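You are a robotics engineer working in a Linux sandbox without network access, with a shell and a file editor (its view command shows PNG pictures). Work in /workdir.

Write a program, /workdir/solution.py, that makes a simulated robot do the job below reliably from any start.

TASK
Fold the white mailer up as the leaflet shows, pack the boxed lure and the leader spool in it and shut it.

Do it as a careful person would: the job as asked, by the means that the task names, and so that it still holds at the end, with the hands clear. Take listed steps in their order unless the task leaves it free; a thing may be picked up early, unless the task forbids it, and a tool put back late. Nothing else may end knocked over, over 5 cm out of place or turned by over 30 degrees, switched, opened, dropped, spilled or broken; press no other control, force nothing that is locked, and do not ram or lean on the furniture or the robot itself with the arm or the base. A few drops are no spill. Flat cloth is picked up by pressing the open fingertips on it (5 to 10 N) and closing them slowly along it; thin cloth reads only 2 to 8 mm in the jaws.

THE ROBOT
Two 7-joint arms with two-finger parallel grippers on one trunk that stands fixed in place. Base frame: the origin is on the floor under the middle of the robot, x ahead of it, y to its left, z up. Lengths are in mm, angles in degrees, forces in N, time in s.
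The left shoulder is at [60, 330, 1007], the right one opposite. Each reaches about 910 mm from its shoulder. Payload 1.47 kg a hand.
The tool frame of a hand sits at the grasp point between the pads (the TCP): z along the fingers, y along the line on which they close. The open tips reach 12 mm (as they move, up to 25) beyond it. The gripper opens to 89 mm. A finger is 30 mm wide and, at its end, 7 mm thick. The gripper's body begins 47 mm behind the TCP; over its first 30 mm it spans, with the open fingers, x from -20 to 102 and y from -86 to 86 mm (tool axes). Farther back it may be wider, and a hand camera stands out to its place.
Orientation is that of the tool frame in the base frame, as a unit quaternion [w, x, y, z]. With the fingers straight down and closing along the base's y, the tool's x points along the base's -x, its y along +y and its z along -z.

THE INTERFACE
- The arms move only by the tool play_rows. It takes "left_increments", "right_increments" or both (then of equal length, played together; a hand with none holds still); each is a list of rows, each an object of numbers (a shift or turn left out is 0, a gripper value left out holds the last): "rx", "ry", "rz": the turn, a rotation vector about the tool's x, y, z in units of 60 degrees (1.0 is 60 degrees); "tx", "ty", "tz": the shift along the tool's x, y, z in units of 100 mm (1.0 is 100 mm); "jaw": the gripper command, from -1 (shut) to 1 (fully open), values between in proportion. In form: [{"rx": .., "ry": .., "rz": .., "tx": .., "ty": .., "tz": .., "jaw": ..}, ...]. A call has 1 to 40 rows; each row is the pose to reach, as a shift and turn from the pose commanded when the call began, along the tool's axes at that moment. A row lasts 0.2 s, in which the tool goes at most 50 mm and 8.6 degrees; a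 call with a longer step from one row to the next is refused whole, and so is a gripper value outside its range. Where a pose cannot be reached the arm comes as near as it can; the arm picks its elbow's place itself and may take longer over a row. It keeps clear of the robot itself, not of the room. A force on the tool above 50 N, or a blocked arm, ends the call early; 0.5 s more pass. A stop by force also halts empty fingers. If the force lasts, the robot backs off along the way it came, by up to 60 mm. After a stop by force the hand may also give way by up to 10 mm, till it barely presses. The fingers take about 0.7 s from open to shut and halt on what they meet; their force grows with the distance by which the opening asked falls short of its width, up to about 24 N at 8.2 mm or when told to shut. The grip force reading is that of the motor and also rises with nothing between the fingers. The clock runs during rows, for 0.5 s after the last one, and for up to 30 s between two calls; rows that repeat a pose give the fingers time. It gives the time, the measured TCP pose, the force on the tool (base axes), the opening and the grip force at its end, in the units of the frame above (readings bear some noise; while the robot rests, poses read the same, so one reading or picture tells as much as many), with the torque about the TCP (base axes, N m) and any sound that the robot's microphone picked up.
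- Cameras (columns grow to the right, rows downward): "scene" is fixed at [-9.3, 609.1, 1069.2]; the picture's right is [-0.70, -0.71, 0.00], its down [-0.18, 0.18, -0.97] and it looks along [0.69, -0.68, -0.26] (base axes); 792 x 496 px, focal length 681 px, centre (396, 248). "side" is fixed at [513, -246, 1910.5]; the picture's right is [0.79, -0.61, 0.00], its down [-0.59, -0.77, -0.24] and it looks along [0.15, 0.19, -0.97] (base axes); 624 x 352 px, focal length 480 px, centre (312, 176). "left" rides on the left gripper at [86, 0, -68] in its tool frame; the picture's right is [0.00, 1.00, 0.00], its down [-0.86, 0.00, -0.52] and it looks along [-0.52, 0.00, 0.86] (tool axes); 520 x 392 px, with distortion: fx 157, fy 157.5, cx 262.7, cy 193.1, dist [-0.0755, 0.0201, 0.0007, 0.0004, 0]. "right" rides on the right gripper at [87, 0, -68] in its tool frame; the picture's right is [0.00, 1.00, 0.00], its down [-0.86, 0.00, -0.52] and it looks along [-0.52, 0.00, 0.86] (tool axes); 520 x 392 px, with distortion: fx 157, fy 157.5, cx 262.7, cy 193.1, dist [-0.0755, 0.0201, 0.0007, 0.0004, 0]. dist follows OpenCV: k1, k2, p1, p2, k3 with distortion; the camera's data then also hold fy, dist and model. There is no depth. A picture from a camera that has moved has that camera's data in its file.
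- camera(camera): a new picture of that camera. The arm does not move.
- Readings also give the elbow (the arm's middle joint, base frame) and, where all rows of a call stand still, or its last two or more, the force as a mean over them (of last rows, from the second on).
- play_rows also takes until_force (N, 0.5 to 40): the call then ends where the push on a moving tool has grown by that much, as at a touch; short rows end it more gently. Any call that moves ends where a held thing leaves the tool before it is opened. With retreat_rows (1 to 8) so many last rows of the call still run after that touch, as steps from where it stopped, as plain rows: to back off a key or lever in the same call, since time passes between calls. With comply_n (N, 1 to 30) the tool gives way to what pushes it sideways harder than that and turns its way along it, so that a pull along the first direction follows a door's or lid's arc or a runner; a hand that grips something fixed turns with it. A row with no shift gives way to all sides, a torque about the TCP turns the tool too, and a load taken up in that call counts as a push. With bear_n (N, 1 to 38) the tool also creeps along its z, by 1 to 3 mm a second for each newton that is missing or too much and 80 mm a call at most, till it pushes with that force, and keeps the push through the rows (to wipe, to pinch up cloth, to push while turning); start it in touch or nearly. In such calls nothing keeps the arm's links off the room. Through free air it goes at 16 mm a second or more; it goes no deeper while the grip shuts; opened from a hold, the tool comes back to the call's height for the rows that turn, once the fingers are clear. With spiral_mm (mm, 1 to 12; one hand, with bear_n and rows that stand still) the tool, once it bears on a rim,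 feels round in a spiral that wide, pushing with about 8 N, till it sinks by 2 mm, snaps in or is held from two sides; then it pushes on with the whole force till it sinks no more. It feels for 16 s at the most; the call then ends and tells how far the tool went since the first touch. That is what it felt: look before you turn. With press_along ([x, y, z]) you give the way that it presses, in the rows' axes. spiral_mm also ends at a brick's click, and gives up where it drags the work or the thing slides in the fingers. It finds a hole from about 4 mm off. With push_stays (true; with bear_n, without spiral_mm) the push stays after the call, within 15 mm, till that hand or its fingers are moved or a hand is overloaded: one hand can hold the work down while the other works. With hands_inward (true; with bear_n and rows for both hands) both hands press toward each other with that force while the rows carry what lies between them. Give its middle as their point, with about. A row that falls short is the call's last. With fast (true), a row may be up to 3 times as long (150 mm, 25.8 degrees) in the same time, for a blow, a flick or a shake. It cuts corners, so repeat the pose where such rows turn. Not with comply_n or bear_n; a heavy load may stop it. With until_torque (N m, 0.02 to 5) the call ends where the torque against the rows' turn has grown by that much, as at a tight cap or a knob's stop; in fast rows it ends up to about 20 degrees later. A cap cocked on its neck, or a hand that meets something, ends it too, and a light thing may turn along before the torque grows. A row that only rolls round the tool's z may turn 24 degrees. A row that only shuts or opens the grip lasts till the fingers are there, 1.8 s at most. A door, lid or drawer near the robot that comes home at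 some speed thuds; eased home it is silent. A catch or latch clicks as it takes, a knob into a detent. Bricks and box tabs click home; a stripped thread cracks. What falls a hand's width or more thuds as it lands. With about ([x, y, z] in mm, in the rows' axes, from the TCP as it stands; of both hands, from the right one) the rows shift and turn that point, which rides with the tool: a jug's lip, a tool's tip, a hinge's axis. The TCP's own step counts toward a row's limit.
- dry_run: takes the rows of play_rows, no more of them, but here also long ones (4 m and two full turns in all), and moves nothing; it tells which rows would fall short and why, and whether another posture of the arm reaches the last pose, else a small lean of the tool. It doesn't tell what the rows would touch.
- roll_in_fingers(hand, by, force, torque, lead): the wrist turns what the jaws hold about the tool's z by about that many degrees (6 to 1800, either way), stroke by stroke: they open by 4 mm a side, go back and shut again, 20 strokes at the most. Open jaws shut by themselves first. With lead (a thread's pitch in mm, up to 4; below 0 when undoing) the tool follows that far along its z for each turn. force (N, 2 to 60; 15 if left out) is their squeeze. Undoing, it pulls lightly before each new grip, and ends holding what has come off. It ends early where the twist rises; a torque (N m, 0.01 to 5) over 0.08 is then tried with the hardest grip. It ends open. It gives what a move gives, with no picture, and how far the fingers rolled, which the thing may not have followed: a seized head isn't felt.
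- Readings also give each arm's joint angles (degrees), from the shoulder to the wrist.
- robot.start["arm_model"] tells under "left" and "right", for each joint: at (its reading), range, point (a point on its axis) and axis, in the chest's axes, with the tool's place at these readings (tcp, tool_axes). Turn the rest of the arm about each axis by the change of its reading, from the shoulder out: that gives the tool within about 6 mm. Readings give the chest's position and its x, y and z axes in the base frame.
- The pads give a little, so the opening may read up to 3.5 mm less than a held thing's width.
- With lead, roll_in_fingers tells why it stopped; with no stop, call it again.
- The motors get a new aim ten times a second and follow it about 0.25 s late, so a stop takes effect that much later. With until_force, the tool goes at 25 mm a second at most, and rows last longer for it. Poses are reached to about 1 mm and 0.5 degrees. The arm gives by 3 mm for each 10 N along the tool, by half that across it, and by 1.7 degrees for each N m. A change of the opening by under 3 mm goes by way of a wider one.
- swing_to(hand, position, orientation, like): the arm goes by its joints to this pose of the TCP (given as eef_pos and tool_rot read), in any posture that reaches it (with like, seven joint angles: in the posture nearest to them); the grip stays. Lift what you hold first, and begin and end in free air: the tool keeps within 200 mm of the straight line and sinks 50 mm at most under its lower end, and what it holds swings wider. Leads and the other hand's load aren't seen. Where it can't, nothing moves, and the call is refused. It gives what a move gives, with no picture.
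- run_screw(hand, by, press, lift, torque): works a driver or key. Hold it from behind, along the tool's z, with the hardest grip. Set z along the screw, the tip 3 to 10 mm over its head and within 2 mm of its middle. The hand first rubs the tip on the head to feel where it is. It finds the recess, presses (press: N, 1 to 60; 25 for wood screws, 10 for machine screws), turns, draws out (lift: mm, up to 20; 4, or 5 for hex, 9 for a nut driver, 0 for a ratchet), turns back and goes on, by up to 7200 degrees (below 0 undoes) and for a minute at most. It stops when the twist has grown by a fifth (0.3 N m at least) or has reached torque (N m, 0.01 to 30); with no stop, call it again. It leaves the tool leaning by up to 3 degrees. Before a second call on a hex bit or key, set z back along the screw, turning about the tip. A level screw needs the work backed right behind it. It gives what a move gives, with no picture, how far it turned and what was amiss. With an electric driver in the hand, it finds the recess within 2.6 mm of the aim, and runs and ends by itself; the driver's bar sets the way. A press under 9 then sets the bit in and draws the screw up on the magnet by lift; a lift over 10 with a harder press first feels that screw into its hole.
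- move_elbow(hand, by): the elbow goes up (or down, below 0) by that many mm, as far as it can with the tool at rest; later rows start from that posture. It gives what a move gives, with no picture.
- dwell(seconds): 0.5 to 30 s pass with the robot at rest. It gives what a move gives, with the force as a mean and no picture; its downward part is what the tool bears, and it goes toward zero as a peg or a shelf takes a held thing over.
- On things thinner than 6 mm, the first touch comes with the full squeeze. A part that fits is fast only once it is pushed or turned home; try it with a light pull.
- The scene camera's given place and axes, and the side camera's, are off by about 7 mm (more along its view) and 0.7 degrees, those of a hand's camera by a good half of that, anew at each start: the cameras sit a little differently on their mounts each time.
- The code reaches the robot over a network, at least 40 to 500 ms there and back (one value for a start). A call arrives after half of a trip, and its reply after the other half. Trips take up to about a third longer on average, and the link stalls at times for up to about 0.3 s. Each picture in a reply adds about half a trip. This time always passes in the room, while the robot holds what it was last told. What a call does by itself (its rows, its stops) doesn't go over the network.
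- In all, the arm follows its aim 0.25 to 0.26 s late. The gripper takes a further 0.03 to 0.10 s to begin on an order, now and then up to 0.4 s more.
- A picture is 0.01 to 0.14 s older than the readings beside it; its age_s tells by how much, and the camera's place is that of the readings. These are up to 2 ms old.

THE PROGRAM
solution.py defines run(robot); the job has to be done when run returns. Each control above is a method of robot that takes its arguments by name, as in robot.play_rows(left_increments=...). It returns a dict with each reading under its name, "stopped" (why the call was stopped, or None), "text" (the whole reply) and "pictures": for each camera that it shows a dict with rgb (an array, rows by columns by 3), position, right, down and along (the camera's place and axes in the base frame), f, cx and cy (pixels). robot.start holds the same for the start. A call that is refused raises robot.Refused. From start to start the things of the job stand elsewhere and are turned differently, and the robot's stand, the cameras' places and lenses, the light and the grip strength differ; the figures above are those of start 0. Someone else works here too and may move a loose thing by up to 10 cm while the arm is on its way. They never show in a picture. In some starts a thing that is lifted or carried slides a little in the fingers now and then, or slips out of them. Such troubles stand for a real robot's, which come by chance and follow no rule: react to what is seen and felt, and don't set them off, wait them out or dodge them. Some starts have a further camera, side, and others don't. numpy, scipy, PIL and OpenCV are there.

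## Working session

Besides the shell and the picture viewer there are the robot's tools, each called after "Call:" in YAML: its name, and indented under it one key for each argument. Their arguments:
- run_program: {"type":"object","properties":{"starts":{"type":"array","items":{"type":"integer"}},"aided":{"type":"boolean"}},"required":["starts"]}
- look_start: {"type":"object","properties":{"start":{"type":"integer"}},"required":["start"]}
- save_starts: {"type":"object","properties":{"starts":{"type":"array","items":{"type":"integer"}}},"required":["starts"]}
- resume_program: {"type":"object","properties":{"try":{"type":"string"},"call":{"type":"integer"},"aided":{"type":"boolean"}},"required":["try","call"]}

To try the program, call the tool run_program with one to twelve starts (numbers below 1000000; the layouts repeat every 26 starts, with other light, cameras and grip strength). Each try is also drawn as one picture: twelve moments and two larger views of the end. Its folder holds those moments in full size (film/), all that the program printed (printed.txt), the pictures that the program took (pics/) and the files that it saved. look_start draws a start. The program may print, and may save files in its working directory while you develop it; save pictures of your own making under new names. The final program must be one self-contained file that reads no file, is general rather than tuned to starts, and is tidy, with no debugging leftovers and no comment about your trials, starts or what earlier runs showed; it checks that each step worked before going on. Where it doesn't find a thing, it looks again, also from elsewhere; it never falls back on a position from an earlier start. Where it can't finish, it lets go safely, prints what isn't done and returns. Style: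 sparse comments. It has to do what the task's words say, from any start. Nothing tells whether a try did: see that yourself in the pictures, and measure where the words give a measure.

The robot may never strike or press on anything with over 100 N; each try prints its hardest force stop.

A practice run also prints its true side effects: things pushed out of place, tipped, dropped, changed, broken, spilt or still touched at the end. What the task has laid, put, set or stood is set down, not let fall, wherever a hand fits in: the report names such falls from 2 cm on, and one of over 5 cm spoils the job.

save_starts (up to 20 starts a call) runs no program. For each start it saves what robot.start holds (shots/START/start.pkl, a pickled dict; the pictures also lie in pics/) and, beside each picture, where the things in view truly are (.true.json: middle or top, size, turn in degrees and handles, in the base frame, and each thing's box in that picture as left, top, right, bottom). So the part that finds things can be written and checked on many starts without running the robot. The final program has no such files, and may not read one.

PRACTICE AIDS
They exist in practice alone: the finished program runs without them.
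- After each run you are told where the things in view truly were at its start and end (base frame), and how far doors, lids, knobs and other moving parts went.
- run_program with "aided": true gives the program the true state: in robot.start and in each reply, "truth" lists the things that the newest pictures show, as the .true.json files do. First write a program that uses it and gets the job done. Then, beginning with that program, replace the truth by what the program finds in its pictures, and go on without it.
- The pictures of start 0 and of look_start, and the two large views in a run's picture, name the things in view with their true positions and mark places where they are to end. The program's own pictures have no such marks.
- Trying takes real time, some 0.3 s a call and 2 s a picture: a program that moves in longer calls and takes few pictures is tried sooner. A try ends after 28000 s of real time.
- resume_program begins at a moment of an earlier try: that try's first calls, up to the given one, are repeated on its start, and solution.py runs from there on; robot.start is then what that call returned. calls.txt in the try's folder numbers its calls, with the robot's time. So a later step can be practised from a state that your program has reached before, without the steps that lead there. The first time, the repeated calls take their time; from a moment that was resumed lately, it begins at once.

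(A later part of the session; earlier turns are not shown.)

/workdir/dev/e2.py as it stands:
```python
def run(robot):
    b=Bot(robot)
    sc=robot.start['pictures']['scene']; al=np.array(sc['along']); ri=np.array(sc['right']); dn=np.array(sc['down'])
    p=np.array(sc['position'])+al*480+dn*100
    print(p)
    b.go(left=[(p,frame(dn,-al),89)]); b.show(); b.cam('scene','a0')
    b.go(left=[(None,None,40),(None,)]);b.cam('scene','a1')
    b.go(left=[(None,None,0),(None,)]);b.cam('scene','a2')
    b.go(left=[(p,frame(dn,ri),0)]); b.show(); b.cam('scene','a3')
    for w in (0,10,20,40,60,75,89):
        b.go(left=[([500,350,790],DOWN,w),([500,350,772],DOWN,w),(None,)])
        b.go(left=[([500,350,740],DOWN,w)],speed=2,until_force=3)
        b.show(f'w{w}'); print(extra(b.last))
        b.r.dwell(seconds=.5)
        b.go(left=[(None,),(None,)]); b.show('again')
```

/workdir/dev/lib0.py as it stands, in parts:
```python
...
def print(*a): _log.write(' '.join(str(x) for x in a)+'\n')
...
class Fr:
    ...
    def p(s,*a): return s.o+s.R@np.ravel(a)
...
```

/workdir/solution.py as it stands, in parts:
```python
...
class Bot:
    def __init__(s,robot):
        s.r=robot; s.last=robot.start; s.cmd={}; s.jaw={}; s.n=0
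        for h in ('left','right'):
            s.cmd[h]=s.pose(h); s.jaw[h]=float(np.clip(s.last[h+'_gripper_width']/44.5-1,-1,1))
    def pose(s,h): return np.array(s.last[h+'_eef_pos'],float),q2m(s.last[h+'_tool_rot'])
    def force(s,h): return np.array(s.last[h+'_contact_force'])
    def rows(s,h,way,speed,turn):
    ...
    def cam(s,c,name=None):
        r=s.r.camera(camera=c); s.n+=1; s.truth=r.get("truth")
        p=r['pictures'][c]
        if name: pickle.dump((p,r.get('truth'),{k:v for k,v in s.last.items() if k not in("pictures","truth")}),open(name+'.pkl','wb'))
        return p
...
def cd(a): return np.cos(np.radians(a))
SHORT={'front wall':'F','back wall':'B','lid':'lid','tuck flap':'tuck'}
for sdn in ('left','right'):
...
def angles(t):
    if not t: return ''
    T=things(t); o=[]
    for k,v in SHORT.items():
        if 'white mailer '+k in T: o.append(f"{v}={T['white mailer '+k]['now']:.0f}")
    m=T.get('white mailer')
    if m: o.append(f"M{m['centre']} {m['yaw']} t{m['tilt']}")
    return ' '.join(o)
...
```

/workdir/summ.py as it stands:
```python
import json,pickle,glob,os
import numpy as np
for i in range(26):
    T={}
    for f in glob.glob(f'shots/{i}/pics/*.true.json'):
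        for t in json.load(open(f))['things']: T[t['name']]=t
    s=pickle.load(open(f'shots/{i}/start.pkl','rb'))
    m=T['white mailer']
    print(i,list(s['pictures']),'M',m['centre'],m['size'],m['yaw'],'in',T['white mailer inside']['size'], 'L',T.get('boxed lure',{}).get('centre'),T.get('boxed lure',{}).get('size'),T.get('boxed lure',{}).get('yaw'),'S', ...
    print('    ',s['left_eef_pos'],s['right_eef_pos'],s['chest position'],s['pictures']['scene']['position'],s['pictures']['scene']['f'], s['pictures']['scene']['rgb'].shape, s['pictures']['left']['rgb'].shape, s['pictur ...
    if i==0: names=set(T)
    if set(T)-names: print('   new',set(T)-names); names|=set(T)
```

```bash
cd /workdir/dev; cat > kin.py <<'EOF'
import numpy as np, pickle
from scipy.spatial.transform import Rotation as Rot
def rv(a,t):
    K=np.array([[0,-a[2],a[1]],[a[2],0,-a[0]],[-a[1],a[0],0]]); return np.eye(3)+np.sin(t)*K+(1-np.cos(t))*K@K
class Kin:
    def __init__(s,start,h):
        m=start['arm_model'][h]; s.at=np.radians(m['at']); s.lim=np.radians(m['range'])
        C=np.array(start['chest axes']).T; c=np.array(start['chest position'])
        s.p=np.array(m['point'])@C.T+c; s.a=np.array(m['axis'])@C.T; s.a/=np.linalg.norm(s.a,axis=1)[:,None]
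        s.t=C@np.array(m['tcp'])+c; s.R=C@np.array(m['tool_axes']).T; s.q=np.radians(start[h+'_joint angles']); s.sg=1 if h=='left' else -1
    def fk(s,q):
        R=np.eye(3); t=np.zeros(3); P=[];A=[]
        for i in range(7):
            P.append(R@s.p[i]+t); A.append(R@s.a[i]); Ri=rv(s.a[i],q[i]-s.at[i]); t=t+R@(s.p[i]-Ri@s.p[i]); R=R@Ri
        return R@s.t+t,R@s.R,np.array(P),np.array(A)
    def ik(s,p,R,q=None,n=30):
        q=(s.q if q is None else q).copy(); mid=s.lim.mean(1); half=(s.lim[:,1]-s.lim[:,0])/2
        for it in range(n):
            pc,Rc,P,A=s.fk(q); e=np.r_[(p-pc)/300,Rot.from_matrix(R@Rc.T).as_rotvec()]
            if it>2 and np.abs(e).max()<3e-4: break
            J=np.r_[np.cross(A,pc-P).T/300,A.T]; Ji=J.T@np.linalg.inv(J@J.T+1e-3*np.eye(6))
            g=-((q-mid)/half)**5*.1; g[2]-=.03*q[2]
            dq=Ji@e+((np.eye(7)-Ji@J)@g if it<3 else 0); dq*=min(1,.3/np.abs(dq).max())
            q=np.clip(q+dq,s.lim[:,0],s.lim[:,1])
        pc,Rc,P,A=s.fk(q)
        return q,np.linalg.norm(pc-p),np.degrees(Rot.from_matrix(R@Rc.T).magnitude()),P
if __name__=='__main__':
    st=pickle.load(open('../shots/0/start.pkl','rb')); K=Kin(st,'left')
    R0=np.diag([1.,-1,-1])
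    def O(l,az): return Rot.from_rotvec(np.radians([-l[1],l[0],0])).as_matrix()@Rot.from_euler('z',az,degrees=True).as_matrix()@R0
    for l in ((0,0),(5,0),(5,15),(5,25),(5,35),(-20,0),(-40,0)):
        o=[]
        for y in (-100,0,60,120,200):
            q=np.radians([20,0,0,120,0,70,60.]); best=None
            for x in range(550,1000,5):
                q,ep,er,P=K.ik(np.array([x,y,760.]),O(l,90),q)
                if ep>1 or er>.5: break
                best=x,int(np.degrees(q[3]))
            o.append((y,best))
        print(l,o)
EOF
python3 kin.py; cd ..; python3 summ.py | cut -c1-150 | head -30
```

```text
(0, 0) [(-100, (645, 22)), (0, (705, 26)), (60, (730, 32)), (120, (755, 22)), (200, (770, 33))]
(5, 0) [(-100, (620, 30)), (0, (685, 22)), (60, (710, 28)), (120, (730, 31)), (200, (750, 29))]
(5, 15) [(-100, (665, 22)), (0, (710, 32)), (60, (735, 22)), (120, (750, 22)), (200, (760, 25))]
(5, 25) [(-100, (685, 22)), (0, (725, 30)), (60, (745, 22)), (120, (755, 26)), (200, (760, 32))]
(5, 35) [(-100, (700, 25)), (0, (735, 30)), (60, (750, 27)), (120, (760, 22)), (200, (760, 31))]
(-20, 0) [(-100, (720, 32)), (0, (785, 22)), (60, (810, 30)), (120, (830, 32)), (200, (850, 30))]
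(-40, 0) [(-100, (780, 25)), (0, (840, 24)), (60, (865, 29)), (120, (885, 30)), (200, (905, 26))]
0 ['scene', 'right', 'left', 'side'] M [568.0, 0.0, 741.0] [186.0, 118.0, 3.0] -65.0 in [142.0, 91.0] L [649.0, 284.0, 749.0] [110.0, 45.0, 18.0] 15.0
     [411.5, 211.5, 1050.1] [357.5, -598.2, 1075.7] [0.0, 0.0, 1007.0] [  -9.3  609.1 1069.2] 681.4 (496, 792, 3) (392, 520, 3) 157.0
1 ['scene', 'right', 'left', 'side'] M [579.0, -59.0, 741.0] [186.0, 118.0, 3.0] -63.0 in [142.0, 91.0] L [621.0, 326.0, 749.0] [110.0, 45.0, 18.0] -1
     [449.7, 109.0, 1006.3] [427.6, -177.2, 1061.9] [0.0, 0.2, 1007.2] [  13.1 -639.1 1152.6] 681.4 (496, 792, 3) (392, 520, 3) 157.0
   new {'white mailer right wall top', 'white mailer lid', 'white mailer right outer wall', 'white mailer right front ear'}
2 ['scene', 'right', 'left', 'side'] M [683.0, -10.0, 741.0] [186.0, 118.0, 3.0] 124.0 in [142.0, 91.0] L [642.0, 282.0, 749.0] [110.0, 45.0, 18.0] 58
     [353.1, 602.9, 1033.8] [487.3, -252.7, 991.7] [-0.0, -0.1, 1007.0] [  -7.6 -570.5 1059.4] 681.4 (496, 792, 3) (392, 520, 3) 157.0
   new {'white mailer right lid wing', 'white mailer tuck flap', 'white mailer right back ear'}
3 ['scene', 'right', 'left', 'side'] M [685.0, 36.0, 741.0] [186.0, 118.0, 3.0] 87.0 in [142.0, 91.0] L [873.0, 407.0, 749.0] [110.0, 45.0, 18.0] -95.
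     [334.2, 621.8, 991.3] [288.0, -515.6, 1083.3] [-0.0, 0.0, 1006.9] [ 329.  1071.6 1290.2] 681.4 (496, 792, 3) (392, 520, 3) 157.0
4 ['scene', 'right', 'left', 'side'] M [571.0, 122.0, 741.0] [186.0, 118.0, 3.0] -96.0 in [142.0, 91.0] L [792.0, 488.0, 749.0] [110.0, 45.0, 18.0] -1
     [291.2, 657.1, 1083.6] [389.5, -40.8, 1070.6] [-0.1, 0.1, 1007.1] [ 116.4 1077.7 1108.9] 681.4 (496, 792, 3) (392, 520, 3) 157.0
   new {'white mailer right inner wall'}
5 ['scene', 'right', 'left', 'side'] M [631.0, 31.0, 741.0] [186.0, 118.0, 3.0] 39.0 in [142.0, 91.0] L [768.0, 257.0, 749.0] [110.0, 45.0, 18.0] -170
     [341.1, 615.3, 997.5] [452.4, -665.4, 1033.6] [-0.0, 0.1, 1007.0] [1011.4 1021.6 1234.8] 643.4 (496, 792, 3) (392, 520, 3) 157.0
6 ['scene', 'right', 'left', 'side'] M [580.0, 48.0, 741.0] [186.0, 118.0, 3.0] -107.0 in [142.0, 91.0] L [741.0, 325.0, 749.0] [110.0, 45.0, 18.0] -1
     [339.1, 617.3, 1042.6] [534.4, -203.8, 976.2] [0.0, -0.0, 1006.8] [ 360.  1035.9 1321.4] 681.4 (496, 792, 3) (392, 520, 3) 157.0
7 ['scene', 'right', 'left', 'side'] M [570.0, 0.0, 741.0] [186.0, 118.0, 3.0] -69.0 in [142.0, 91.0] L [686.0, 269.0, 749.0] [110.0, 45.0, 18.0] 107.
     [342.6, 613.6, 1042.2] [362.9, -592.1, 1006.5] [-0.1, 0.1, 1006.9] [-154.8  752.4 1221. ] 681.4 (496, 792, 3) (392, 520, 3) 157.0
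8 ['scene', 'right', 'left', 'side'] M [631.0, -164.0, 741.0] [186.0, 118.0, 3.0] 52.0 in [142.0, 91.0] L [567.0, 186.0, 749.0] [110.0, 45.0, 18.0] -8
     [452.1, 99.8, 1012.7] [292.7, -655.9, 1056.2] [0.1, -0.0, 1006.9] [ 244.9  652.3 1305.5] 621.4 (496, 792, 3) (392, 520, 3) 157.0
9 ['scene', 'right', 'left', 'side'] M [535.0, -35.0, 741.0] [186.0, 118.0, 3.0] -82.0 in [142.0, 91.0] L [816.0, 393.0, 749.0] [110.0, 45.0, 18.0] 71
     [373.6, 117.0, 1072.8] [351.6, -605.0, 1024.0] [0.1, -0.1, 1006.8] [-182.3 1030.6 1195.4] 681.4 (496, 792, 3) (392, 520, 3) 157.0
10 ['scene', 'right', 'left', 'side'] M [557.0, 112.0, 741.0] [186.0, 118.0, 3.0] -108.0 in [142.0, 91.0] L [791.0, 503.0, 749.0] [110.0, 45.0, 18.0] 
     [286.1, 660.7, 1083.3] [447.2, -119.4, 975.2] [0.1, 0.0, 1007.1] [ 398.2 1151.4 1279.7] 681.4 (496, 792, 3) (392, 520, 3) 157.0
11 ['scene', 'right', 'left', 'side'] M [568.0, -96.0, 741.0] [186.0, 118.0, 3.0] -79.0 in [142.0, 91.0] L [791.0, 186.0, 749.0] [110.0, 45.0, 18.0] 1
     [393.2, 552.2, 1078.6] [305.3, -646.6, 1037.1] [-0.2, 0.0, 1007.0] [ -45.7  847.7 1099.5] 681.4 (496, 792, 3) (392, 520, 3) 157.0
12 ['scene', 'right', 'left', 'side'] M [570.0, 113.0, 741.0] [186.0, 118.0, 3.0] -86.0 in [142.0, 91.0] L [769.0, 363.0, 749.0] [110.0, 45.0, 18.0] 6
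     [306.1, 645.7, 1028.1] [304.0, -493.7, 1002.4] [-0.1, -0.1, 1007.1] [ 651.8 1157.8 1152.8] 652.1 (496, 792, 3) (392, 520, 3) 157.0
13 ['scene', 'right', 'left', 'side'] M [567.0, 23.0, 741.0] [186.0, 118.0, 3.0] -93.0 in [142.0, 91.0] L [791.0, 298.0, 749.0] [110.0, 45.0, 18.0] -1
```

```bash
cd /workdir/dev; cat > core.py <<'EOF'
import numpy as np
import cv2
from scipy.spatial.transform import Rotation as Rot

LEFT, RIGHT = 1, -1
NAME = {LEFT: 'left', RIGHT: 'right'}


class Failed(Exception):
    pass


def sin(a):
    return np.sin(np.radians(a))


def cos(a):
    return np.cos(np.radians(a))


def turn_z(a):
    return np.array([[cos(a), -sin(a), 0], [sin(a), cos(a), 0], [0, 0, 1]])


def wrap(a, period=360):
    return (a + period / 2) % period - period / 2


def span(a, b, step):
    return np.linspace(a, b, int(np.ceil(abs(b - a) / step)) + 1)


# ---------------------------------------------------------------- hand poses

def pose(x, y, z, lean=(0, 0), az=0, w=0, pad=0):
    """Fingertip place, lean of the wrist (degrees toward x, y), bearing of the hand's camera, opening.
    pad = 1 or -1 puts the tip of the pad left or right of the camera at that place, 0 the middle."""
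    return np.array([x, y, z, lean[0], lean[1], az, w, pad], float)


def mirrored(p, side):
    return p * [1, side, 1, 1, side, side, 1, side]


def shifted(p, x=0, y=0, z=0, w=None):
    q = p + [x, y, z, 0, 0, 0, 0, 0]
    if w is not None:
        q[6] = w
    return q


def axes(p):
    lean = Rot.from_rotvec(np.radians([-p[4], p[3], 0])).as_matrix()
    return lean @ turn_z(p[5]) @ np.diag([1., -1, -1])


def backed(p, by, w=None):
    return shifted(p, *(-by * axes(p)[:, 2]), w=w)


def tip_offset(w, pad):
    reach = np.interp(w, [0, 10, 20, 40, 60, 75, 89], [24.6, 25.2, 25.3, 24.3, 21.0, 17.3, 12.5])
    return np.array([0, -pad * w / 2, reach])


def tcp(p):
    R = axes(p)
    return p[:3] - R @ tip_offset(p[6], p[7]), R


def with_pad(p, pad):
    q = shifted(p, *(axes(p) @ (tip_offset(p[6], pad) - tip_offset(p[6], p[7]))))
    q[7] = pad
    return q


class Frame:
    def __init__(self, x, y, z, heading):
        self.origin, self.heading, self.R = np.array([x, y, z], float), heading, turn_z(heading)

    def point(self, p):
        return np.asarray(p, float) @ self.R.T + self.origin

    def local(self, p):
        return (np.asarray(p, float) - self.origin) @ self.R

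    def pose(self, p, side=LEFT):
        q = mirrored(p, side)
        q[:3], q[3:5], q[5] = self.point(q[:3]), self.R[:2, :2] @ q[3:5], q[5] + self.heading
        return q


class Arms:
    def __init__(self, robot):
        self.robot, self.reply = robot, robot.start
        self.aim, self.sent, self.sounds = {}, {}, ''
        for h in NAME:
            az = self.measured(h, pose(0, 0, 0))[5]
            x, y = self.read(h, 'eef_pos')[:2]
            roll = self.read(h, 'joint angles')[6] + np.degrees(np.arctan2(y - 330 * h, x - 60))
            self.aim[h] = pose(0, 0, 0, az=roll + wrap(az - roll), w=self.width(h))
            self.settle(h)

    def read(self, h, what):
        return np.array(self.reply[f'{NAME[h]}_{what}'], float)

    def width(self, h):
        return float(self.read(h, 'gripper_width'))

    def force(self, h):
        return self.read(h, 'mean force' if f'{NAME[h]}_mean force' in self.reply else 'contact_force')

    def measured(self, h, like):
        R = Rot.from_quat(np.roll(self.read(h, 'tool_rot'), -1)).as_matrix()
        up = -R[:, 2]
        lean = up[:2] / max(np.hypot(*up[:2]), 1e-9) * np.degrees(np.arccos(np.clip(up[2], -1, 1)))
        ahead = axes(pose(0, 0, 0, lean)).T @ R[:, 0]
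        az = like[5] + wrap(np.degrees(np.arctan2(-ahead[1], ahead[0])) - like[5])
        return pose(*(self.read(h, 'eef_pos') + R @ tip_offset(like[6], like[7])), lean, az, like[6], like[7])

    def settle(self, h):
        """Take the measured pose of an unloaded hand as its commanded one."""
        self.aim[h] = self.measured(h, self.aim[h])
        self.sent[h] = tcp(self.aim[h])

    def steps(self, h, way, speed, turn):
        p, out = self.measured(h, self.aim[h]) if self.sent[h] is None else self.aim[h], []
        for q in way:
            p = with_pad(p, q[7])
            (a, Ra), (b, Rb) = tcp(p), tcp(q)
            angle = np.linalg.norm(q[3:5] - p[3:5]) + abs(q[5] - p[5])
            n = max(np.linalg.norm(b - a) / speed, np.linalg.norm(q[:3] - p[:3]) / speed, angle / turn,
                    abs(q[6] - p[6]) / 22, 1)
            out += list(np.linspace(p, q, int(np.ceil(n - 1e-6)) + 1)[1:])
            p = q
        return out

    def play(self, plan, **options):
        for h, steps in plan.items():
            at, R0 = self.sent[h]
            rows = options[NAME[h] + '_increments'] = []
            for p in steps:
                t, R = tcp(p)
                values = [*(R0.T @ (t - at) / 100), *(Rot.from_matrix(R0.T @ R).as_rotvec(degrees=True) / 60),
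                          np.clip(p[6] / 44.5 - 1, -1, 1)]
                rows.append(dict(zip(('tx', 'ty', 'tz', 'rx', 'ry', 'rz', 'jaw'), map(float, values))))
        self.reply = self.robot.play_rows(**options)
        self.sounds += str(self.reply.get('sound', ''))
        for h, steps in plan.items():
            self.aim[h], self.sent[h] = steps[-1], tcp(steps[-1])
        short = [k for k in self.reply if 'out of reach' in k]
        return self.reply['stopped'] or (short[0] + ': ' + str(self.reply[short[0]]) if short else None)

    def move(self, ways, speed=30, turn=8, rest=0, free=False):
        """Follow the ways of one or both hands. A call that ends early though nothing is in the way goes on."""
        plan = {h: self.steps(h, way, speed, turn) for h, way in ways.items()}
        n = max(map(len, plan.values())) + rest
        plan = {h: s + s[-1:] * (n - len(s)) for h, s in plan.items()}
        lead = max(plan, key=lambda h: np.ptp(np.array(plan[h]), axis=0).sum())
        for _ in range(12):
            kept = dict(self.aim)
            why = self.play({h: s[:40] for h, s in plan.items()})
            if why:
                for h in NAME:
                    self.settle(h)
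                if 'left the tool' not in why:
                    raise Failed(why)
                here = self.measured(lead, plan[lead][0])
                k = int(np.argmin([np.abs(p - here)[:6].sum() for p in plan[lead][:40]]))
                plan = {h: plan[h][k:] if h in plan else [kept[h]] * (len(plan[lead]) - k) for h in NAME}
                plan = {h: s[:1] + s for h, s in plan.items()}
                continue
            plan = {h: s[40:] for h, s in plan.items()}
            if not plan[lead]:
                break
        else:
            raise Failed('a move was stopped again and again')
        if free:
            for h in ways:
                self.settle(h)

    def go(self, h, way, **options):
        self.move({h: way}, **options)

    def touch(self, h, to, force, speed=4):
        """Go toward a pose until the push has grown by the force; tells whether it did."""
        why = self.play({h: self.steps(h, [to], speed, 4)[:40]}, until_force=force)
        if why:
            self.settle(h)
            if 'out of reach' in why:
                raise Failed(why)
        return bool(why)

    def press(self, h, force, rounds=2):
        """Bear straight down with that force, and with none sideways."""
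        for _ in range(rounds):
            error = self.force(h) - [0, 0, force]
            if np.linalg.norm(error) < 3:
                break
            self.go(h, [shifted(self.aim[h], *np.clip(error * [.22, .22, .33], -6, 6))], speed=4, rest=2)
EOF
cat > model.py <<'EOF'


# ---------------------------------------------------------------- the blank: x toward the lid, y to the left

CARD = 2.8
WALL_X, SIDE_Y, EAR_Y, WING_Y = 59, 93.2, 90, 82
HEIGHT, LID_X, TUCK_X = 61, 120, 234.3
TOP_Y, INNER_Y, EDGE_Y = 154.3, 161.1, 220


def blank_panels():
    """name: (parent, a point of its crease, the way from there outward, outline on the flat blank)"""
    def both(half):
        return half + [(x, -y) for x, y in half[::-1]]
    notch = [(-120 + 10.5 * sin(a), 10.5 * cos(a)) for a in (0, 30, 60, 85)]
    corner = [(269.5 + 20 * sin(a), 57.5 + 20 * cos(a)) for a in (0, 30, 60, 90)]
    panels = {
        'floor': (None, (0, 0), (1, 0), both([(-59, SIDE_Y), (59, SIDE_Y)])),
        'front': ('floor', (-WALL_X, 0), (-1, 0), both([(-59, 90), (-120, 90)] + notch)),
        'back': ('floor', (WALL_X, 0), (1, 0), both([(59, 90), (120, 90)])),
        'lid': ('back', (LID_X, 0), (1, 0), both([(120, 82), (TUCK_X, 82)])),
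        'tuck': ('lid', (TUCK_X, 0), (1, 0), both([(TUCK_X, 77.5)] + corner)),
    }
    ear = [(62, 90), (62, 144.5), (101.5, 144.5), (116, 121), (117, 90)]
    wing = [(124, 82)] + [(172 - 48 * cos(a), 82 + 52 * sin(a)) for a in (22, 45, 68, 90)] + [(210, 134), (227, 82)]
    inner = [(56.5, INNER_Y), (53, EDGE_Y), (42, EDGE_Y), (41, 222.5), (21, 222.5), (20, EDGE_Y)]
    for s, side in NAME.items():
        for name, parent, y, outline in (
                ('front ear', 'front', EAR_Y, [(-x, y) for x, y in ear]),
                ('back ear', 'back', EAR_Y, ear),
                ('wing', 'lid', WING_Y, wing),
                ('outer', 'floor', SIDE_Y, [(60, SIDE_Y), (60, TOP_Y), (-60, TOP_Y), (-60, SIDE_Y)]),
                ('top', side + ' outer', TOP_Y, [(56.5, TOP_Y), (56.5, INNER_Y), (-56.5, INNER_Y), (-56.5, TOP_Y)]),
                ('inner', side + ' top', INNER_Y, inner + [(-x, y) for x, y in inner[::-1]])):
            panels[f'{side} {name}'] = (parent, (0, s * y), (0, s), [(x, s * y) for x, y in outline])
    return panels


PANELS = blank_panels()


def folded(angles):
    """The turn and shift that take each panel from the flat blank to its place, for these crease angles."""
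    out = {}
    for name, (parent, at, way, _) in PANELS.items():
        if parent is None:
            out[name] = np.eye(3), np.zeros(3)
            continue
        R = cv2.Rodrigues(np.radians(angles.get(name, 0)) * np.array([way[1], -way[0], 0.]))[0]
        hinge = np.array([*at, CARD / 2])
        Rp, tp = out[parent]
        out[name] = Rp @ R, Rp @ (hinge - R @ hinge) + tp
    return out
EOF
cat > dbg.py <<'EOF'

import pickle
np.set_printoptions(precision=1, suppress=True, linewidth=200)
_log=open('log.txt','w',buffering=1)
def log(*a): _log.write(' '.join(str(x) for x in a)+'\n')
TN={'front wall':'front','back wall':'back','lid':'lid','tuck flap':'tuck'}
SH={'front':'F','back':'B','lid':'L','tuck':'T'}
for _s in ('left','right'):
    for _k,_v,_a in (('front ear','front ear','fe'),('back ear','back ear','be'),('outer wall','outer','o'),('wall top','top','t'),('inner wall','inner','i'),('lid wing','wing','w')):
        TN[_s+' '+_k]=_s+' '+_v; SH[_s+' '+_v]=_s[0]+_a
class Spy:
    """wraps the robot: counts calls, keeps the truth"""
    def __init__(s,r):
        s.r=r; s.start=r.start; s.Refused=r.Refused; s.n=0; s.T={}; s.ang={}; s.shown={}; s.take(r.start); s.M=None; s.snd=''
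    def take(s,rep):
        t=rep.get('truth')
        if t:
            if isinstance(t,dict): t=t.get('things',t)
            for x in t:
                s.T[x['name']]=x
                k=x['name'][13:]
                if k in TN: s.ang[TN[k]]=x['now']
        return rep
    def __getattr__(s,k):
        def f(**kw):
            s.n+=1; r=s.take(getattr(s.r,k)(**kw))
            if r.get('stopped') and 'until_force' not in kw: log(f'  [{s.n}] STOP',r['stopped'][:110])
            for l in r['text'].split('\n'):
                if 'sound' in l or 'click' in l or 'thud' in l: log(f'  [{s.n}]',l[:100])
            return r
        return f
def true_box(spy):
    m=spy.T['white mailer']; return Frame(m['centre'][0],m['centre'][1],740,wrap(m['yaw']+90))
def rep(job,tag,*hands):
    a=job.arms; s=a.robot
    if hasattr(s.r,'mock'): return s.r.note(tag)
    o=[]
    for h in hands: o.append(f"{NAME[h][0]}F{job.box.R.T@a.force(h)} w{a.width(h):.0f}")
    for k,v in s.ang.items():
        if abs(v-s.shown.get(k,0))>1.5: o.append(f'{SH[k]}={v:.0f}'); s.shown[k]=v
    m=s.T.get('white mailer')
    if m:
        M=np.array([*m['centre'],wrap(m['yaw']+90),m['tilt']])
        if s.M is None or np.abs(M-s.M).max()>1.1: o.append('M'+str([int(round(x)) for x in M])); s.M=M
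    log(f'[{s.n}] {tag}:',*o)
def nominal(job,**kw):
    r=job.arms.robot.r
    if hasattr(r,'mock'): r.state.update({k.replace('_',' '):v for k,v in kw.items()})
def snap(job,name,*cams):
    s=job.arms.robot
    if hasattr(s.r,'mock'): return
    P={c:s.camera(camera=c)['pictures'][c] for c in cams}
    pickle.dump(dict(P=P,T=s.T,ang=s.ang,reply={k:v for k,v in job.arms.reply.items() if k not in('pictures','truth')},aim=job.arms.aim),open(f'snap_{name}.pkl','wb'))
    for c,p in P.items(): cv2.imwrite(f'snap_{name}_{c}.jpg',p['rgb'][...,::-1])
EOF
cat > mock.py <<'EOF'
import sys, pickle, numpy as np, cv2, os
from scipy.spatial.transform import Rotation as Rot
from scipy.spatial import cKDTree
from kin import Kin
os.chdir('/tmp'); G={}; exec(open('/workdir/solution.py').read(),G)
PANELS,folded,tip_offset=G['PANELS'],G['folded'],G['tip_offset']
def boxes(w):
    t=tip_offset(w,0)[2]; B=[]
    for s in (1,-1):
        y=lambda a,b:sorted((s*a,s*b))
        B+=[('tip',(-15,15),y(w/2,w/2+6.5),(t-42,t)),('tip',(-8,8),y(w/2+6.5,w/2+12.5),(t-45,t-11))]
        k=51+35*min(1,w/89)**.8; 
        for f in (0,.33,.66,1):
            yy=(w/2+16)*(1-f)+k*f; zz=(t-45)*(1-f)-42*f
            B.append(('link',(-14,14),y(max(0,yy-22),yy),(zz-8,zz+4)))
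    B+=[('body',(-20,28),(-51,51),(-150,-47)),('cam',(75,105),(-21,21),(-98,-62)),('cam',(28,75),(-8,8),(-125,-95)),('back',(-55,-20),(-30,30),(-118,-82)),('wrist',(-37,37),(-37,37),(-260,-150))]
    return B
_c={}
def cloud(w):
    w=round(w/3)*3
    if w not in _c:
        P=[];L=[]
        for n,*r in boxes(w):
            st=4 if n in('tip','link') else 7
            g=np.stack(np.meshgrid(*[np.linspace(a,b,max(2,int((b-a)/st)+1)) for a,b in r],indexing='ij'),-1)
            m=np.ones(g.shape[:3],bool); m[1:-1,1:-1,1:-1]=False; p=g[m]
            if n=='wrist': p[:,:2]*=37/np.maximum(np.hypot(p[:,0],p[:,1]),37)[:,None]
            P.append(p); L+=[n]*len(p)
        _c[w]=np.vstack(P),np.array(L)
    return _c[w]
def polydist(q,poly):
    a=np.array(poly,float); b=np.roll(a,-1,0); d=b-a; r=q[:,None]-a
    f=np.clip((r*d).sum(-1)/(d*d).sum(-1),0,1); D=np.linalg.norm(r-f[...,None]*d,axis=-1).min(1)
    c=((a[:,1]>q[:,None,1])!=(b[:,1]>q[:,None,1]))&(q[:,None,0]<a[:,0]+(q[:,None,1]-a[:,1])*d[:,0]/np.where(d[:,1]==0,1e-9,d[:,1]))
    return np.where(c.sum(1)%2==1,0,D)
class Mock:
    mock=True; Refused=Exception
    def __init__(s,n,box):
        s.start=pickle.load(open(f'/workdir/shots/{n}/start.pkl','rb')); s.box=G['Frame'](*box); s.state={}
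        s.start['truth']=[dict(name='white mailer',centre=[box[0],box[1],741],yaw=box[3]-90,tilt=0)]
        s.K={h:Kin(s.start,h) for h in('left','right')}; s.P={}; s.w={}; s.J={}
        for h in s.K:
            s.P[h]=np.array(s.start[h+'_eef_pos']),Rot.from_quat(np.roll(s.start[h+'_tool_rot'],-1)).as_matrix(); s.w[h]=89; s.J[h]=s.K[h].fk(s.K[h].q)[2]
        s.bad={}; s.rows=0; s.shots=[]
    def flag(s,k,v): s.bad[k]=min(s.bad.get(k,1e9),v)
    def check(s,moved):
        T=folded({k:v for k,v in s.state.items() if v is not None}); C={}
        for h in s.K:
            p,R=s.P[h]; c,L=cloud(s.w[h]); X=c@R.T+p; J=s.J[h]
            C[h]=X,np.vstack([np.linspace(J[a],J[b],12) for a,b in((3,4),(4,6))]+[np.linspace(J[6],p-R[:,2]*150,5)])
            X=s.box.local(X)
            for n in('link','body','cam','back','wrist'):
                z=X[L==n,2].min()
                if z<12: s.flag(f'{h[0]}.{n}-table',z)
            for k,(par,_,_,poly) in PANELS.items():
                if s.state.get(k,0) is None: continue
                Rk,tk=T[k]; q=(X-tk)@Rk; m=np.abs(q[:,2]-1.4)<12
                if not m.any(): continue
                d=np.hypot(polydist(q[m,:2],poly),q[m,2]-1.4)-1.4
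                for n in set(L[m]):
                    v=d[L[m]==n].min()
                    if v<(6 if n!='tip' else 3) and not(n=='tip' and abs(Rk[2,2])>.999): s.flag(f'{h[0]}.{n}-{G["SH"].get(k,k)}',v)
        (a,la),(b,lb)=C['left'],C['right']; tb=cKDTree(b[::2])
        d=min(tb.query(a[::2],distance_upper_bound=40)[0].min(),tb.query(la)[0].min()-48,cKDTree(lb).query(a[::3])[0].min()-48,cKDTree(lb).query(la)[0].min()-96)
        if d<30: s.flag('HANDS',d)
    def reply(s):
        r=dict(stopped=None,text='')
        for h in s.K:
            r.update({h+'_eef_pos':s.P[h][0],h+'_tool_rot':np.roll(Rot.from_matrix(s.P[h][1]).as_quat(),1),h+'_gripper_width':s.w[h],h+'_contact_force':np.zeros(3),h+'_joint angles':np.degrees(s.K[h].q)})
        return r
    def play_rows(s,left_increments=None,right_increments=None,**kw):
        I={h:r for h,r in(('left',left_increments),('right',right_increments)) if r}; P0=dict(s.P)
        for i in range(len(next(iter(I.values())))):
            s.rows+=1
            for h,rows in I.items():
                r=rows[i]; p0,R0=P0[h]; p=p0+R0@np.array([r['tx'],r['ty'],r['tz']])*100; R=R0@Rot.from_rotvec(np.array([r['rx'],r['ry'],r['rz']])*60,degrees=True).as_matrix()
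                assert np.linalg.norm(p-s.P[h][0])<50 and np.degrees(Rot.from_matrix(R@s.P[h][1].T).magnitude())<8.6,'step'
                s.P[h]=p,R; s.w[h]=(r['jaw']+1)*44.5; K=s.K[h]; K.q,ep,er,s.J[h]=K.ik(p,R)
                if ep>1 or er>1: s.flag(h[0]+'.SHORT',-max(ep,er))
                m=np.degrees(np.minimum(K.q-K.lim[:,0],K.lim[:,1]-K.q))
                for j in np.where(m<8)[0]: s.flag(f'{h[0]}.j{j+1}',m[j])
                if np.degrees(K.q[3])<50: s.flag(h[0]+'.stretch',np.degrees(K.q[3]))
            s.check(I)
        return s.reply()
    def camera(s,camera): return dict(pictures={camera:None},text='')
    def note(s,tag):
        print(f'{tag}:',' '.join(f'{k}={v:.0f}' for k,v in s.bad.items())); s.bad={}
        if any(tag.startswith(t) for t in sys.argv[2:]): s.shots.append(np.hstack([s.draw(*v,tag) for v in((200,25),(270,5))]))
    def draw(s,az,el,tag):
        V=Rot.from_euler('zy',[-az,el],degrees=True).as_matrix(); im=np.full((330,420,3),255,np.uint8); Fs=[]
        T=folded({k:v or 0 for k,v in s.state.items()})
        for k,(_,_,_,poly) in PANELS.items(): Fs.append((np.c_[poly,[1.4]*len(poly)]@T[k][0].T+T[k][1],(170,215,235)))
        for h in s.K:
            p,R=s.P[h]
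            for n,*r in boxes(s.w[h]):
                g=s.box.local(np.stack(np.meshgrid(*r,indexing='ij'),-1).reshape(8,3)@R.T+p)
                for f in((0,1,3,2),(4,5,7,6),(0,1,5,4),(2,3,7,6),(0,2,6,4),(1,3,7,5)): Fs.append((g[list(f)],(200,160,160) if h=='left' else(160,200,160)))
        for X,c in sorted(Fs,key=lambda f:(f[0]@V[0]).mean()):
            q=np.int32(np.c_[210+X@V[1]*.8,270-X@V[2]*.8]); cv2.fillPoly(im,[q],c); cv2.polylines(im,[q],True,(60,60,60))
        cv2.putText(im,tag,(5,15),0,.5,(0,0,200)); return im
m=Mock(23,eval(sys.argv[1])); G['run'](m); print('rows',m.rows)
if m.shots: cv2.imwrite('/workdir/pics/mock.png',np.vstack(m.shots))
EOF
cat > mk <<'EOF'
#!/bin/bash
cd /workdir/dev; cat core.py model.py dbg.py "$@" > ../solution.py
EOF
chmod +x mk; python3 - <<'EOF'
import json
t=json.load(open('/workdir/shots/23/pics/000_scene.true.json'))
t=t.get('things',t) if isinstance(t,dict) else t
for x in t[:3]+t[-1:]: print(x)
EOF
```

```text
{'name': 'white mailer', 'centre': [572.0, 48.0, 741.0], 'size': [186.0, 118.0, 3.0], 'yaw': -94.0, 'tilt': 0, 'foot_top_z': [740.0, 743.0], 'box': [366, 290, 458, 325]}
{'name': 'boxed lure', 'centre': [781.0, 262.0, 749.0], 'size': [110.0, 45.0, 18.0], 'yaw': 99.0, 'tilt': 0, 'foot_top_z': [740.0, 758.0], 'box': [247, 305, 294, 334]}
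{'name': 'white mailer inside', 'top': [576.0, 47.0, 743.0], 'size': [142.0, 91.0], 'yaw': -94.0}
{'name': 'white mailer lid', 'centre': [749.0, 34.0, 741.0], 'moves': 'turns', 'axis': [-0.08, -1.0, 0.0], 'pivot': [691.0, 39.0, 741.0], 'now': -0.0, 'shut_open': [90.0, 0.0], 'box': [302, 282, 386, 307]}
```

```bash
cd /workdir/dev; python3 - <<'EOF'
s=open('core.py').read()
s=s.replace('''def pose(x, y, z, lean=(0, 0), az=0, w=0, pad=0):
    """Fingertip place, lean of the wrist (degrees toward x, y), bearing of the hand's camera, opening.
    pad = 1 or -1 puts the tip of the pad left or right of the camera at that place, 0 the middle."""
    return np.array([x, y, z, lean[0], lean[1], az, w, pad], float)''','''def pose(x, y, z, lean=(0, 0), az=0, w=0, pad=0, edge=0):
    """Fingertip place, lean of the wrist (degrees toward x, y), bearing of the hand's camera, opening.
    The place is that of the left (1) or right (-1) pad and of its camera-side (1) or far (-1) corner."""
    return np.array([x, y, z, lean[0], lean[1], az, w, pad, edge], float)''')
s=s.replace("[1, side, 1, 1, side, side, 1, side]","[1, side, 1, 1, side, side, 1, side, 1]").replace("p + [x, y, z, 0, 0, 0, 0, 0]","p + [x, y, z, 0, 0, 0, 0, 0, 0]")
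s=s.replace("def tip_offset(w, pad):","def tip_offset(w, pad, edge):").replace("np.array([0, -pad * w / 2, reach])","np.array([15 * edge, -pad * w / 2, reach])")
s=s.replace("p[:3] - R @ tip_offset(p[6], p[7]), R","p[:3] - R @ tip_offset(*p[6:]), R")
s=s.replace('''def with_pad(p, pad):
    q = shifted(p, *(axes(p) @ (tip_offset(p[6], pad) - tip_offset(p[6], p[7]))))
    q[7] = pad''','''def with_tip(p, pad, edge):
    q = shifted(p, *(axes(p) @ (tip_offset(p[6], pad, edge) - tip_offset(*p[6:]))))
    q[7:] = pad, edge''')
s=s.replace("R @ tip_offset(like[6], like[7])), lean, az, like[6], like[7])","R @ tip_offset(*like[6:])), lean, az, *like[6:])")
s=s.replace("p = with_pad(p, q[7])","p = with_tip(p, *q[7:])").replace("self.measured(h, self.aim[h]) if self.sent[h] is None else self.aim[h], []","self.aim[h], []")
open('core.py','w').write(s)
s=open('mock.py').read().replace("tip_offset(w,0)","tip_offset(w,0,0)"); open('mock.py','w').write(s)
EOF
cat > fold.py <<'EOF'


# ---------------------------------------------------------------- folding; ways are written for the left hand

class Job:
    def __init__(self, robot):
        self.arms = Arms(robot)
        self.box = None

    def go(self, h, way, **options):
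        self.arms.go(h, [self.box.pose(p, h) for p in way], **options)

    def at(self, h):
        p = self.arms.aim[h].copy()
        p[:3], p[3:5], p[5] = self.box.local(p[:3]), p[3:5] @ self.box.R[:2, :2], p[5] - self.box.heading
        return mirrored(p, h)

    def aside(self, h, az=None, w=None):
        """Wait beside the blank, where there is room to turn the hand."""
        p = self.at(h)
        self.go(h, [pose(-50, 250, 190, az=p[5] if az is None else az, w=p[6] if w is None else w)], speed=40, free=True)

    def reach(self, h, p, over=150):
        above = shifted(p, z=max(over - p[2], 0))
        if abs(self.at(h)[5] - p[5]) > 30:
            self.aside(h, p[5], p[6])
        self.go(h, [above, p], speed=35, rest=1, free=True)

    def rise(self, h, to=150, w=None):
        p = self.at(h)
        self.go(h, [shifted(p, z=10), shifted(p, z=max(to - p[2], 10), w=w)], free=True)

    def hold(self, h, p, force=22):
        self.reach(h, shifted(p, z=12))
        self.go(h, [shifted(p, z=-.25 * force)], speed=5, rest=2)
        self.arms.press(h, force, 3)

    def locate(self, h):
        self.arms.robot.camera(camera=NAME[h])
        self.box = true_box(self.arms.robot)

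    def drag(self, h, to):
        p = pose(30, 0, CARD, az=0, w=70)
        self.hold(h, p, 12)
        p = self.at(h)
        self.box = to
        self.go(h, [p], speed=12, turn=4, rest=2)
        self.rise(h)

    def find_edge(self, h, p, inward):
        """Set the pad down beside an edge and slide it up to it; gives how far inward of p the edge is."""
        d = np.array(inward)
        self.reach(h, shifted(p, *(-9 * d), z=12))
        self.go(h, [shifted(p, *(-9 * d))], speed=4, rest=1)
        return 0

    def break_front(self, h):
        def at(a, r=50):
            return pose(-WALL_X - r * cos(a), 45, r * sin(a), (-30, 10), -180, edge=-1)
        self.reach(h, at(-22, 90))
        nominal(self, front=None, left_front_ear=None, right_front_ear=None)
        self.go(h, [at(a) for a in span(-25, 45, 7)], speed=8, rest=2)
        rep(self, 'F up', h)
        self.go(h, [at(a) for a in span(45, 5, 10)] + [at(5, 85)], speed=12)
        nominal(self, front=22, left_front_ear=0, right_front_ear=0)
        self.rise(h)
        rep(self, 'F rel')

    def break_back(self, h):
        def at(a, into):
            return pose(WALL_X + 166.5 * cos(a) - into, 101, 166.5 * sin(a) - .5, (5, 1), 100, 70, pad=-1)
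        self.reach(h, shifted(at(0, -5), z=12))
        self.go(h, [at(0, -5), at(0, -5), at(0, 5)], speed=3, rest=2)
        rep(self, 'B push', h)
        nominal(self, back=None, lid=None, tuck=None, left_wing=None, right_wing=None, left_back_ear=None, right_back_ear=None)
        for a, b in ((0, 10), (10, 20), (20, 30), (30, 55)):
            self.go(h, [at(a, 5) for a in span(a, b, 2.5)], speed=8, rest=2)
            rep(self, f'B {b}', h)
        self.go(h, [at(a, 2) for a in span(55, 25, 5)] + [at(25, -15)], speed=12)
        nominal(self, back=27, lid=0, tuck=0, left_wing=0, right_wing=0, left_back_ear=0, right_back_ear=0)
        self.go(h, [shifted(at(25, -15), y=90, z=60)])
        rep(self, 'B rel')

    def flip_back(self, h):
        def at(a, out=0):
            r = np.interp(a, [70, 95], [167, 150])
            drop = np.interp(a, [70, 95], [18, 0])
            return pose(WALL_X + r * cos(a) + out, 97, r * sin(a) - drop + 2, (0, 20), 0, edge=-1)
        self.go(h, [shifted(at(25, 15), y=90, z=60), shifted(at(25, 15), y=60), at(25, 15)], free=True)
        nominal(self, back=None, lid=None, tuck=None, left_wing=None, right_wing=None, left_back_ear=None, right_back_ear=None)
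        for a, b in ((25, 90), (90, 140), (140, 155), (155, 162)):
            self.go(h, [at(a) for a in span(a, b, 5)], speed=15, rest=2)
            rep(self, f'B flip {b}', h)
        self.go(h, [at(a) for a in span(162, 75, 6)] + [at(75, 15)], speed=18)
        nominal(self, back=84, lid=0, tuck=0, left_wing=0, right_wing=0, left_back_ear=0, right_back_ear=0)
        self.go(h, [shifted(at(75, 15), y=120)])
        self.aside(h)
        rep(self, 'B rel')

    def flip_front(self, h):
        def at(a, r=48):
            return pose(-WALL_X - r * cos(a) - 1.4 * sin(a), 30, 1.4 + r * sin(a) - 1.4 * cos(a), (-30, 10), -180, edge=-1)
        self.reach(h, at(5, 90))
        nominal(self, front=None, left_front_ear=None, right_front_ear=None)
        for a, b in ((5, 140), (140, 154), (154, 160)):
            self.go(h, [at(a) for a in span(a, b, 10)], speed=10, rest=2)
            rep(self, f'F flip {b}', h)
        self.go(h, [at(a) for a in span(160, 70, 12)] + [shifted(at(70), x=-25)], speed=12)
        nominal(self, front=84, left_front_ear=0, right_front_ear=0)
        self.rise(h)
        rep(self, 'F rel')

    def fold_ear(self, h, end):
        """end = 1 for the back wall's ear, -1 for the front wall's."""
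        def at(a, gap=0):
            lean = (-25 * a / 135, 40 - 10 * a / 135) if end > 0 else (0, 15)
            normal = np.array([end * cos(a), sin(a), 0])
            clear = np.abs(normal @ axes(pose(0, 0, 0, lean, 90))[:, :2]) @ [15, 6.5] + 1.4 + gap
            x, y, _ = [end * (WALL_X + 2 - 36 * sin(a)), EAR_Y + 36 * cos(a), 0] + clear * normal
            return pose(x, y, 20, lean, 90)
        name = NAME[h] + (' back ear' if end > 0 else ' front ear')
        self.reach(h, shifted(at(0, 18), y=60 if end > 0 else 0))
        self.go(h, [at(0, 18)])
        nominal(self, **{name: None})
        for a, b in ((0, 45), (45, 90), (90, 145)):
            self.go(h, [at(a) for a in span(a, b, 12)], speed=8, rest=2)
            rep(self, f'{name} {b}', h)
        self.go(h, [at(a) for a in span(145, 60, 15)] + [at(60, 20)], speed=12)
        nominal(self, **{name: 72})
        self.go(h, [shifted(at(60, 20), y=30)])
        self.rise(h)
        rep(self, 'ear rel')

    def pinch_front(self, h):
        p = pose(-WALL_X - 1, 35, 32, (0, 20), 90, 34)
        self.reach(h, p)
        nominal(self, front=None)
        self.go(h, [shifted(p, w=0)], rest=4)
        self.go(h, [shifted(p, z=-4, w=0)], speed=2, rest=2)
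        self.arms.press(h, 12)
        rep(self, 'pinch F', h)

    def let_go(self, h, w=34):
        p = self.at(h)
        self.go(h, [shifted(p, z=3)], speed=2)
        self.go(h, [shifted(p, z=3, w=w)], rest=2, free=True)
        self.rise(h)

    def crease_inner(self, h):
        def walk(a, into):
            return pose(0, TOP_Y + 6.8 * cos(a / 2) + 58.9 * cos(a) - into, 6.8 * sin(a / 2) + 58.9 * sin(a) - .5,
                        (0, 5), -180, 66, pad=-1)
        def sweep(a, r=46):
            return pose(0, INNER_Y + r * cos(a) + 1.4 * sin(a), 3.4 + r * sin(a) - 1.4 * cos(a), (0, 25), 90, edge=-1)
        name = NAME[h] + ' inner'
        self.reach(h, shifted(walk(0, -7), z=12))
        self.go(h, [walk(0, -7), walk(0, -7), walk(0, 5)], speed=3, rest=2)
        rep(self, 'inner push', h)
        nominal(self, **{name: None})
        self.go(h, [walk(a, 5) for a in span(0, 70, 5)], speed=6, rest=2)
        rep(self, 'inner up', h)
        self.go(h, [walk(70, -45)], speed=10)
        nominal(self, **{name: 32})
        self.rise(h)
        self.reach(h, sweep(22, 90))
        nominal(self, **{name: None})
        self.go(h, [sweep(a) for a in span(22, 158, 10)], speed=10, rest=2)
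        rep(self, 'inner flip', h)
        self.go(h, [sweep(a) for a in span(158, 75, 12)] + [shifted(sweep(75), y=25)], speed=12)
        nominal(self, **{name: 78, NAME[h] + ' top': 9})
        self.rise(h)
        rep(self, 'inner rel')

    def break_outer(self, h):
        def at(a, w=0):
            lean = -a / 2
            y, z = SIDE_Y + 68 * cos(a + 1) + 28 * sin(lean), 1.4 + 68 * sin(a + 1) + 28 * cos(lean)
            return pose(0, y, z, (0, lean), -180, w)
        self.reach(h, shifted(at(0, 40), y=2))
        nominal(self, **{NAME[h] + k: None for k in (' inner', ' top', ' outer')})
        self.go(h, [at(0)], rest=4)
        rep(self, 'pinch inner', h)
        self.go(h, [at(a) for a in span(0, 52, 6)], speed=7, rest=2)
        rep(self, 'outer up', h)
        self.go(h, [at(a) for a in span(52, 28, 8)] + [at(28, 40)], speed=10, rest=2)
        self.go(h, [backed(at(28, 40), 45)])
        nominal(self, **{NAME[h] + k: v for k, v in ((' inner', 75), (' top', 9), (' outer', 25))})
        self.rise(h)
        rep(self, 'outer rel')

    def roll_side(self, h):
        def at(a, out=0):
            r, lean = 66, 30
            y, z = SIDE_Y + r * cos(a) + 1.4 * sin(a), 1.4 + r * sin(a) - 1.4 * cos(a)
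            if a > 60:
                return pose(0, SIDE_Y + 48 * cos(a) + 1.4, 1.4 + 48 * sin(a), (0, lean), -180, 89, pad=-1)
            return pose(0, y - 18 * sin(lean) + out, z - 18 * cos(lean), (0, lean), -180, 89, pad=-1)
        def grip(z, lean, w):
            return pose(0, SIDE_Y + 1, z, (0, lean), -180, w, pad=-1)
        self.reach(h, at(25, 15))
        nominal(self, **{NAME[h] + k: None for k in (' inner', ' top', ' outer')})
        for a, b in ((25, 60), (60, 90)):
            self.go(h, [at(a) for a in span(a, b, 6)], speed=8, rest=2)
            rep(self, f'side {b}', h)
        nominal(self, **{NAME[h] + k: 90 for k in (' front ear', ' back ear')})
        for g in ((52, 30, 50), (40, 10, 48), (26, 0, 46), (24, 0, 30), (24, 0, 14), (24, 0, 0)):
            self.go(h, [grip(*g)], speed=5, turn=4, rest=3)
            rep(self, f'grip {g}', h)
        snap(self, 'roll', 'scene')
        p = with_tip(grip(24, 0, 10), 0, 0)
        self.go(h, [shifted(p, w=36)], rest=2)
        nominal(self, **{NAME[h] + k: 90 for k in (' inner', ' top', ' outer')})
        self.rise(h)
        rep(self, 'side rel')

    def walls(self):
        h = LEFT
        self.aside(h)
        self.hold(-h, pose(5, 10, CARD, (0, 20), 90, 60))
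        self.locate(-h)
        rep(self, 'hold', -h)
        self.break_front(h)
        self.break_back(h)
        self.rise(-h)
        self.hold(-h, pose(0, 178, CARD, (0, 20), 90, 70), 25)
        self.locate(h)
        rep(self, 'hold', -h)
        self.flip_back(h)
        self.flip_front(h)
        self.rise(-h)

    def ears(self):
        for h in (LEFT, RIGHT):
            self.aside(h)
            self.hold(-h, pose(-8, 45, CARD, (-8, 0), -180, 60))
            self.locate(h)
            rep(self, 'hold', -h)
            for end in (-1, 1):
                self.fold_ear(h, end)
            self.rise(-h)

    def side(self, h):
        self.aside(h)
        self.locate(h)
        self.pinch_front(-h)
        self.crease_inner(h)
        self.locate(h)
        self.break_outer(h)
        self.locate(h)
        self.roll_side(h)
        self.let_go(-h)
        nominal(self, front=88)
EOF
cat > r1.py <<'EOF'
def run(robot):
    job=Job(Spy(robot)); job.box=true_box(job.arms.robot)
    try:
        job.aside(RIGHT)
        job.drag(LEFT,Frame(490,0,740,0)); job.locate(LEFT); rep(job,'drag')
        job.walls(); snap(job,'walls','scene')
        job.ears(); snap(job,'ears','scene')
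        job.side(RIGHT); job.side(LEFT)
    except Failed as e: log('FAILED',e)
EOF
./mk fold.py r1.py; time python3 mock.py "(490,0,740,0)" | grep -v ': $'
```

```text
hold: r.j7=0 r.SHORT=-21 r.j2=0
F up: l.cam-table=-23 l.link-table=-16 l.body-table=-3
B push: l.stretch=48
hold: r.SHORT=-37 r.j7=0 r.j2=0
hold: r.SHORT=-178 r.j7=0 r.j2=0
left front ear 145: HANDS=27
ear rel: HANDS=27
left back ear 145: l.link-lfe=-1 l.body-lfe=-1
ear rel: l.link-lfe=-1 l.body-lfe=-1
hold: r.j7=0 l.link-lfe=-1 l.body-lfe=-1
right front ear 45: l.link-lfe=-1 l.body-lfe=-1
right front ear 90: l.link-lfe=-1 l.body-lfe=-1
right front ear 145: l.link-lfe=-1 l.body-lfe=-1 HANDS=27
ear rel: l.link-lfe=-1 l.body-lfe=-1 HANDS=27
right back ear 45: l.link-lfe=-1 l.body-lfe=-1
right back ear 90: l.link-lfe=-1 l.body-lfe=-1
right back ear 145: l.link-lfe=-1 l.body-lfe=-1 r.link-rfe=-1 r.body-rfe=-1
ear rel: l.link-lfe=-1 l.body-lfe=-1 r.link-rfe=-1 r.body-rfe=-1
pinch F: l.link-lfe=-1 l.body-lfe=-1 l.link-F=5
inner push: r.j7=0
inner flip: r.j7=6
side 60: r.j7=0 r.SHORT=-19 r.body-ri=5
side 90: r.tip-rbe=-1
grip (52, 30, 50): r.tip-rbe=2
grip (40, 10, 48): r.tip-rbe=2
grip (26, 0, 46): r.tip-rbe=2
grip (24, 0, 30): r.tip-rbe=3
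grip (24, 0, 14): r.tip-rbe=2
grip (24, 0, 0): r.tip-rbe=1
inner push: l.j7=0
inner flip: l.j7=6
side 60: l.j7=0 l.SHORT=-19 l.body-li=5
side 90: l.tip-lbe=-1
grip (52, 30, 50): l.tip-lbe=2
grip (40, 10, 48): l.tip-lbe=2
grip (26, 0, 46): l.tip-lbe=2
grip (24, 0, 30): l.tip-lbe=3
grip (24, 0, 14): l.tip-lbe=2
grip (24, 0, 0): l.tip-lbe=1
rows 1771
real	0m39.879s
user	0m39.000s
sys	0m0.846s
```

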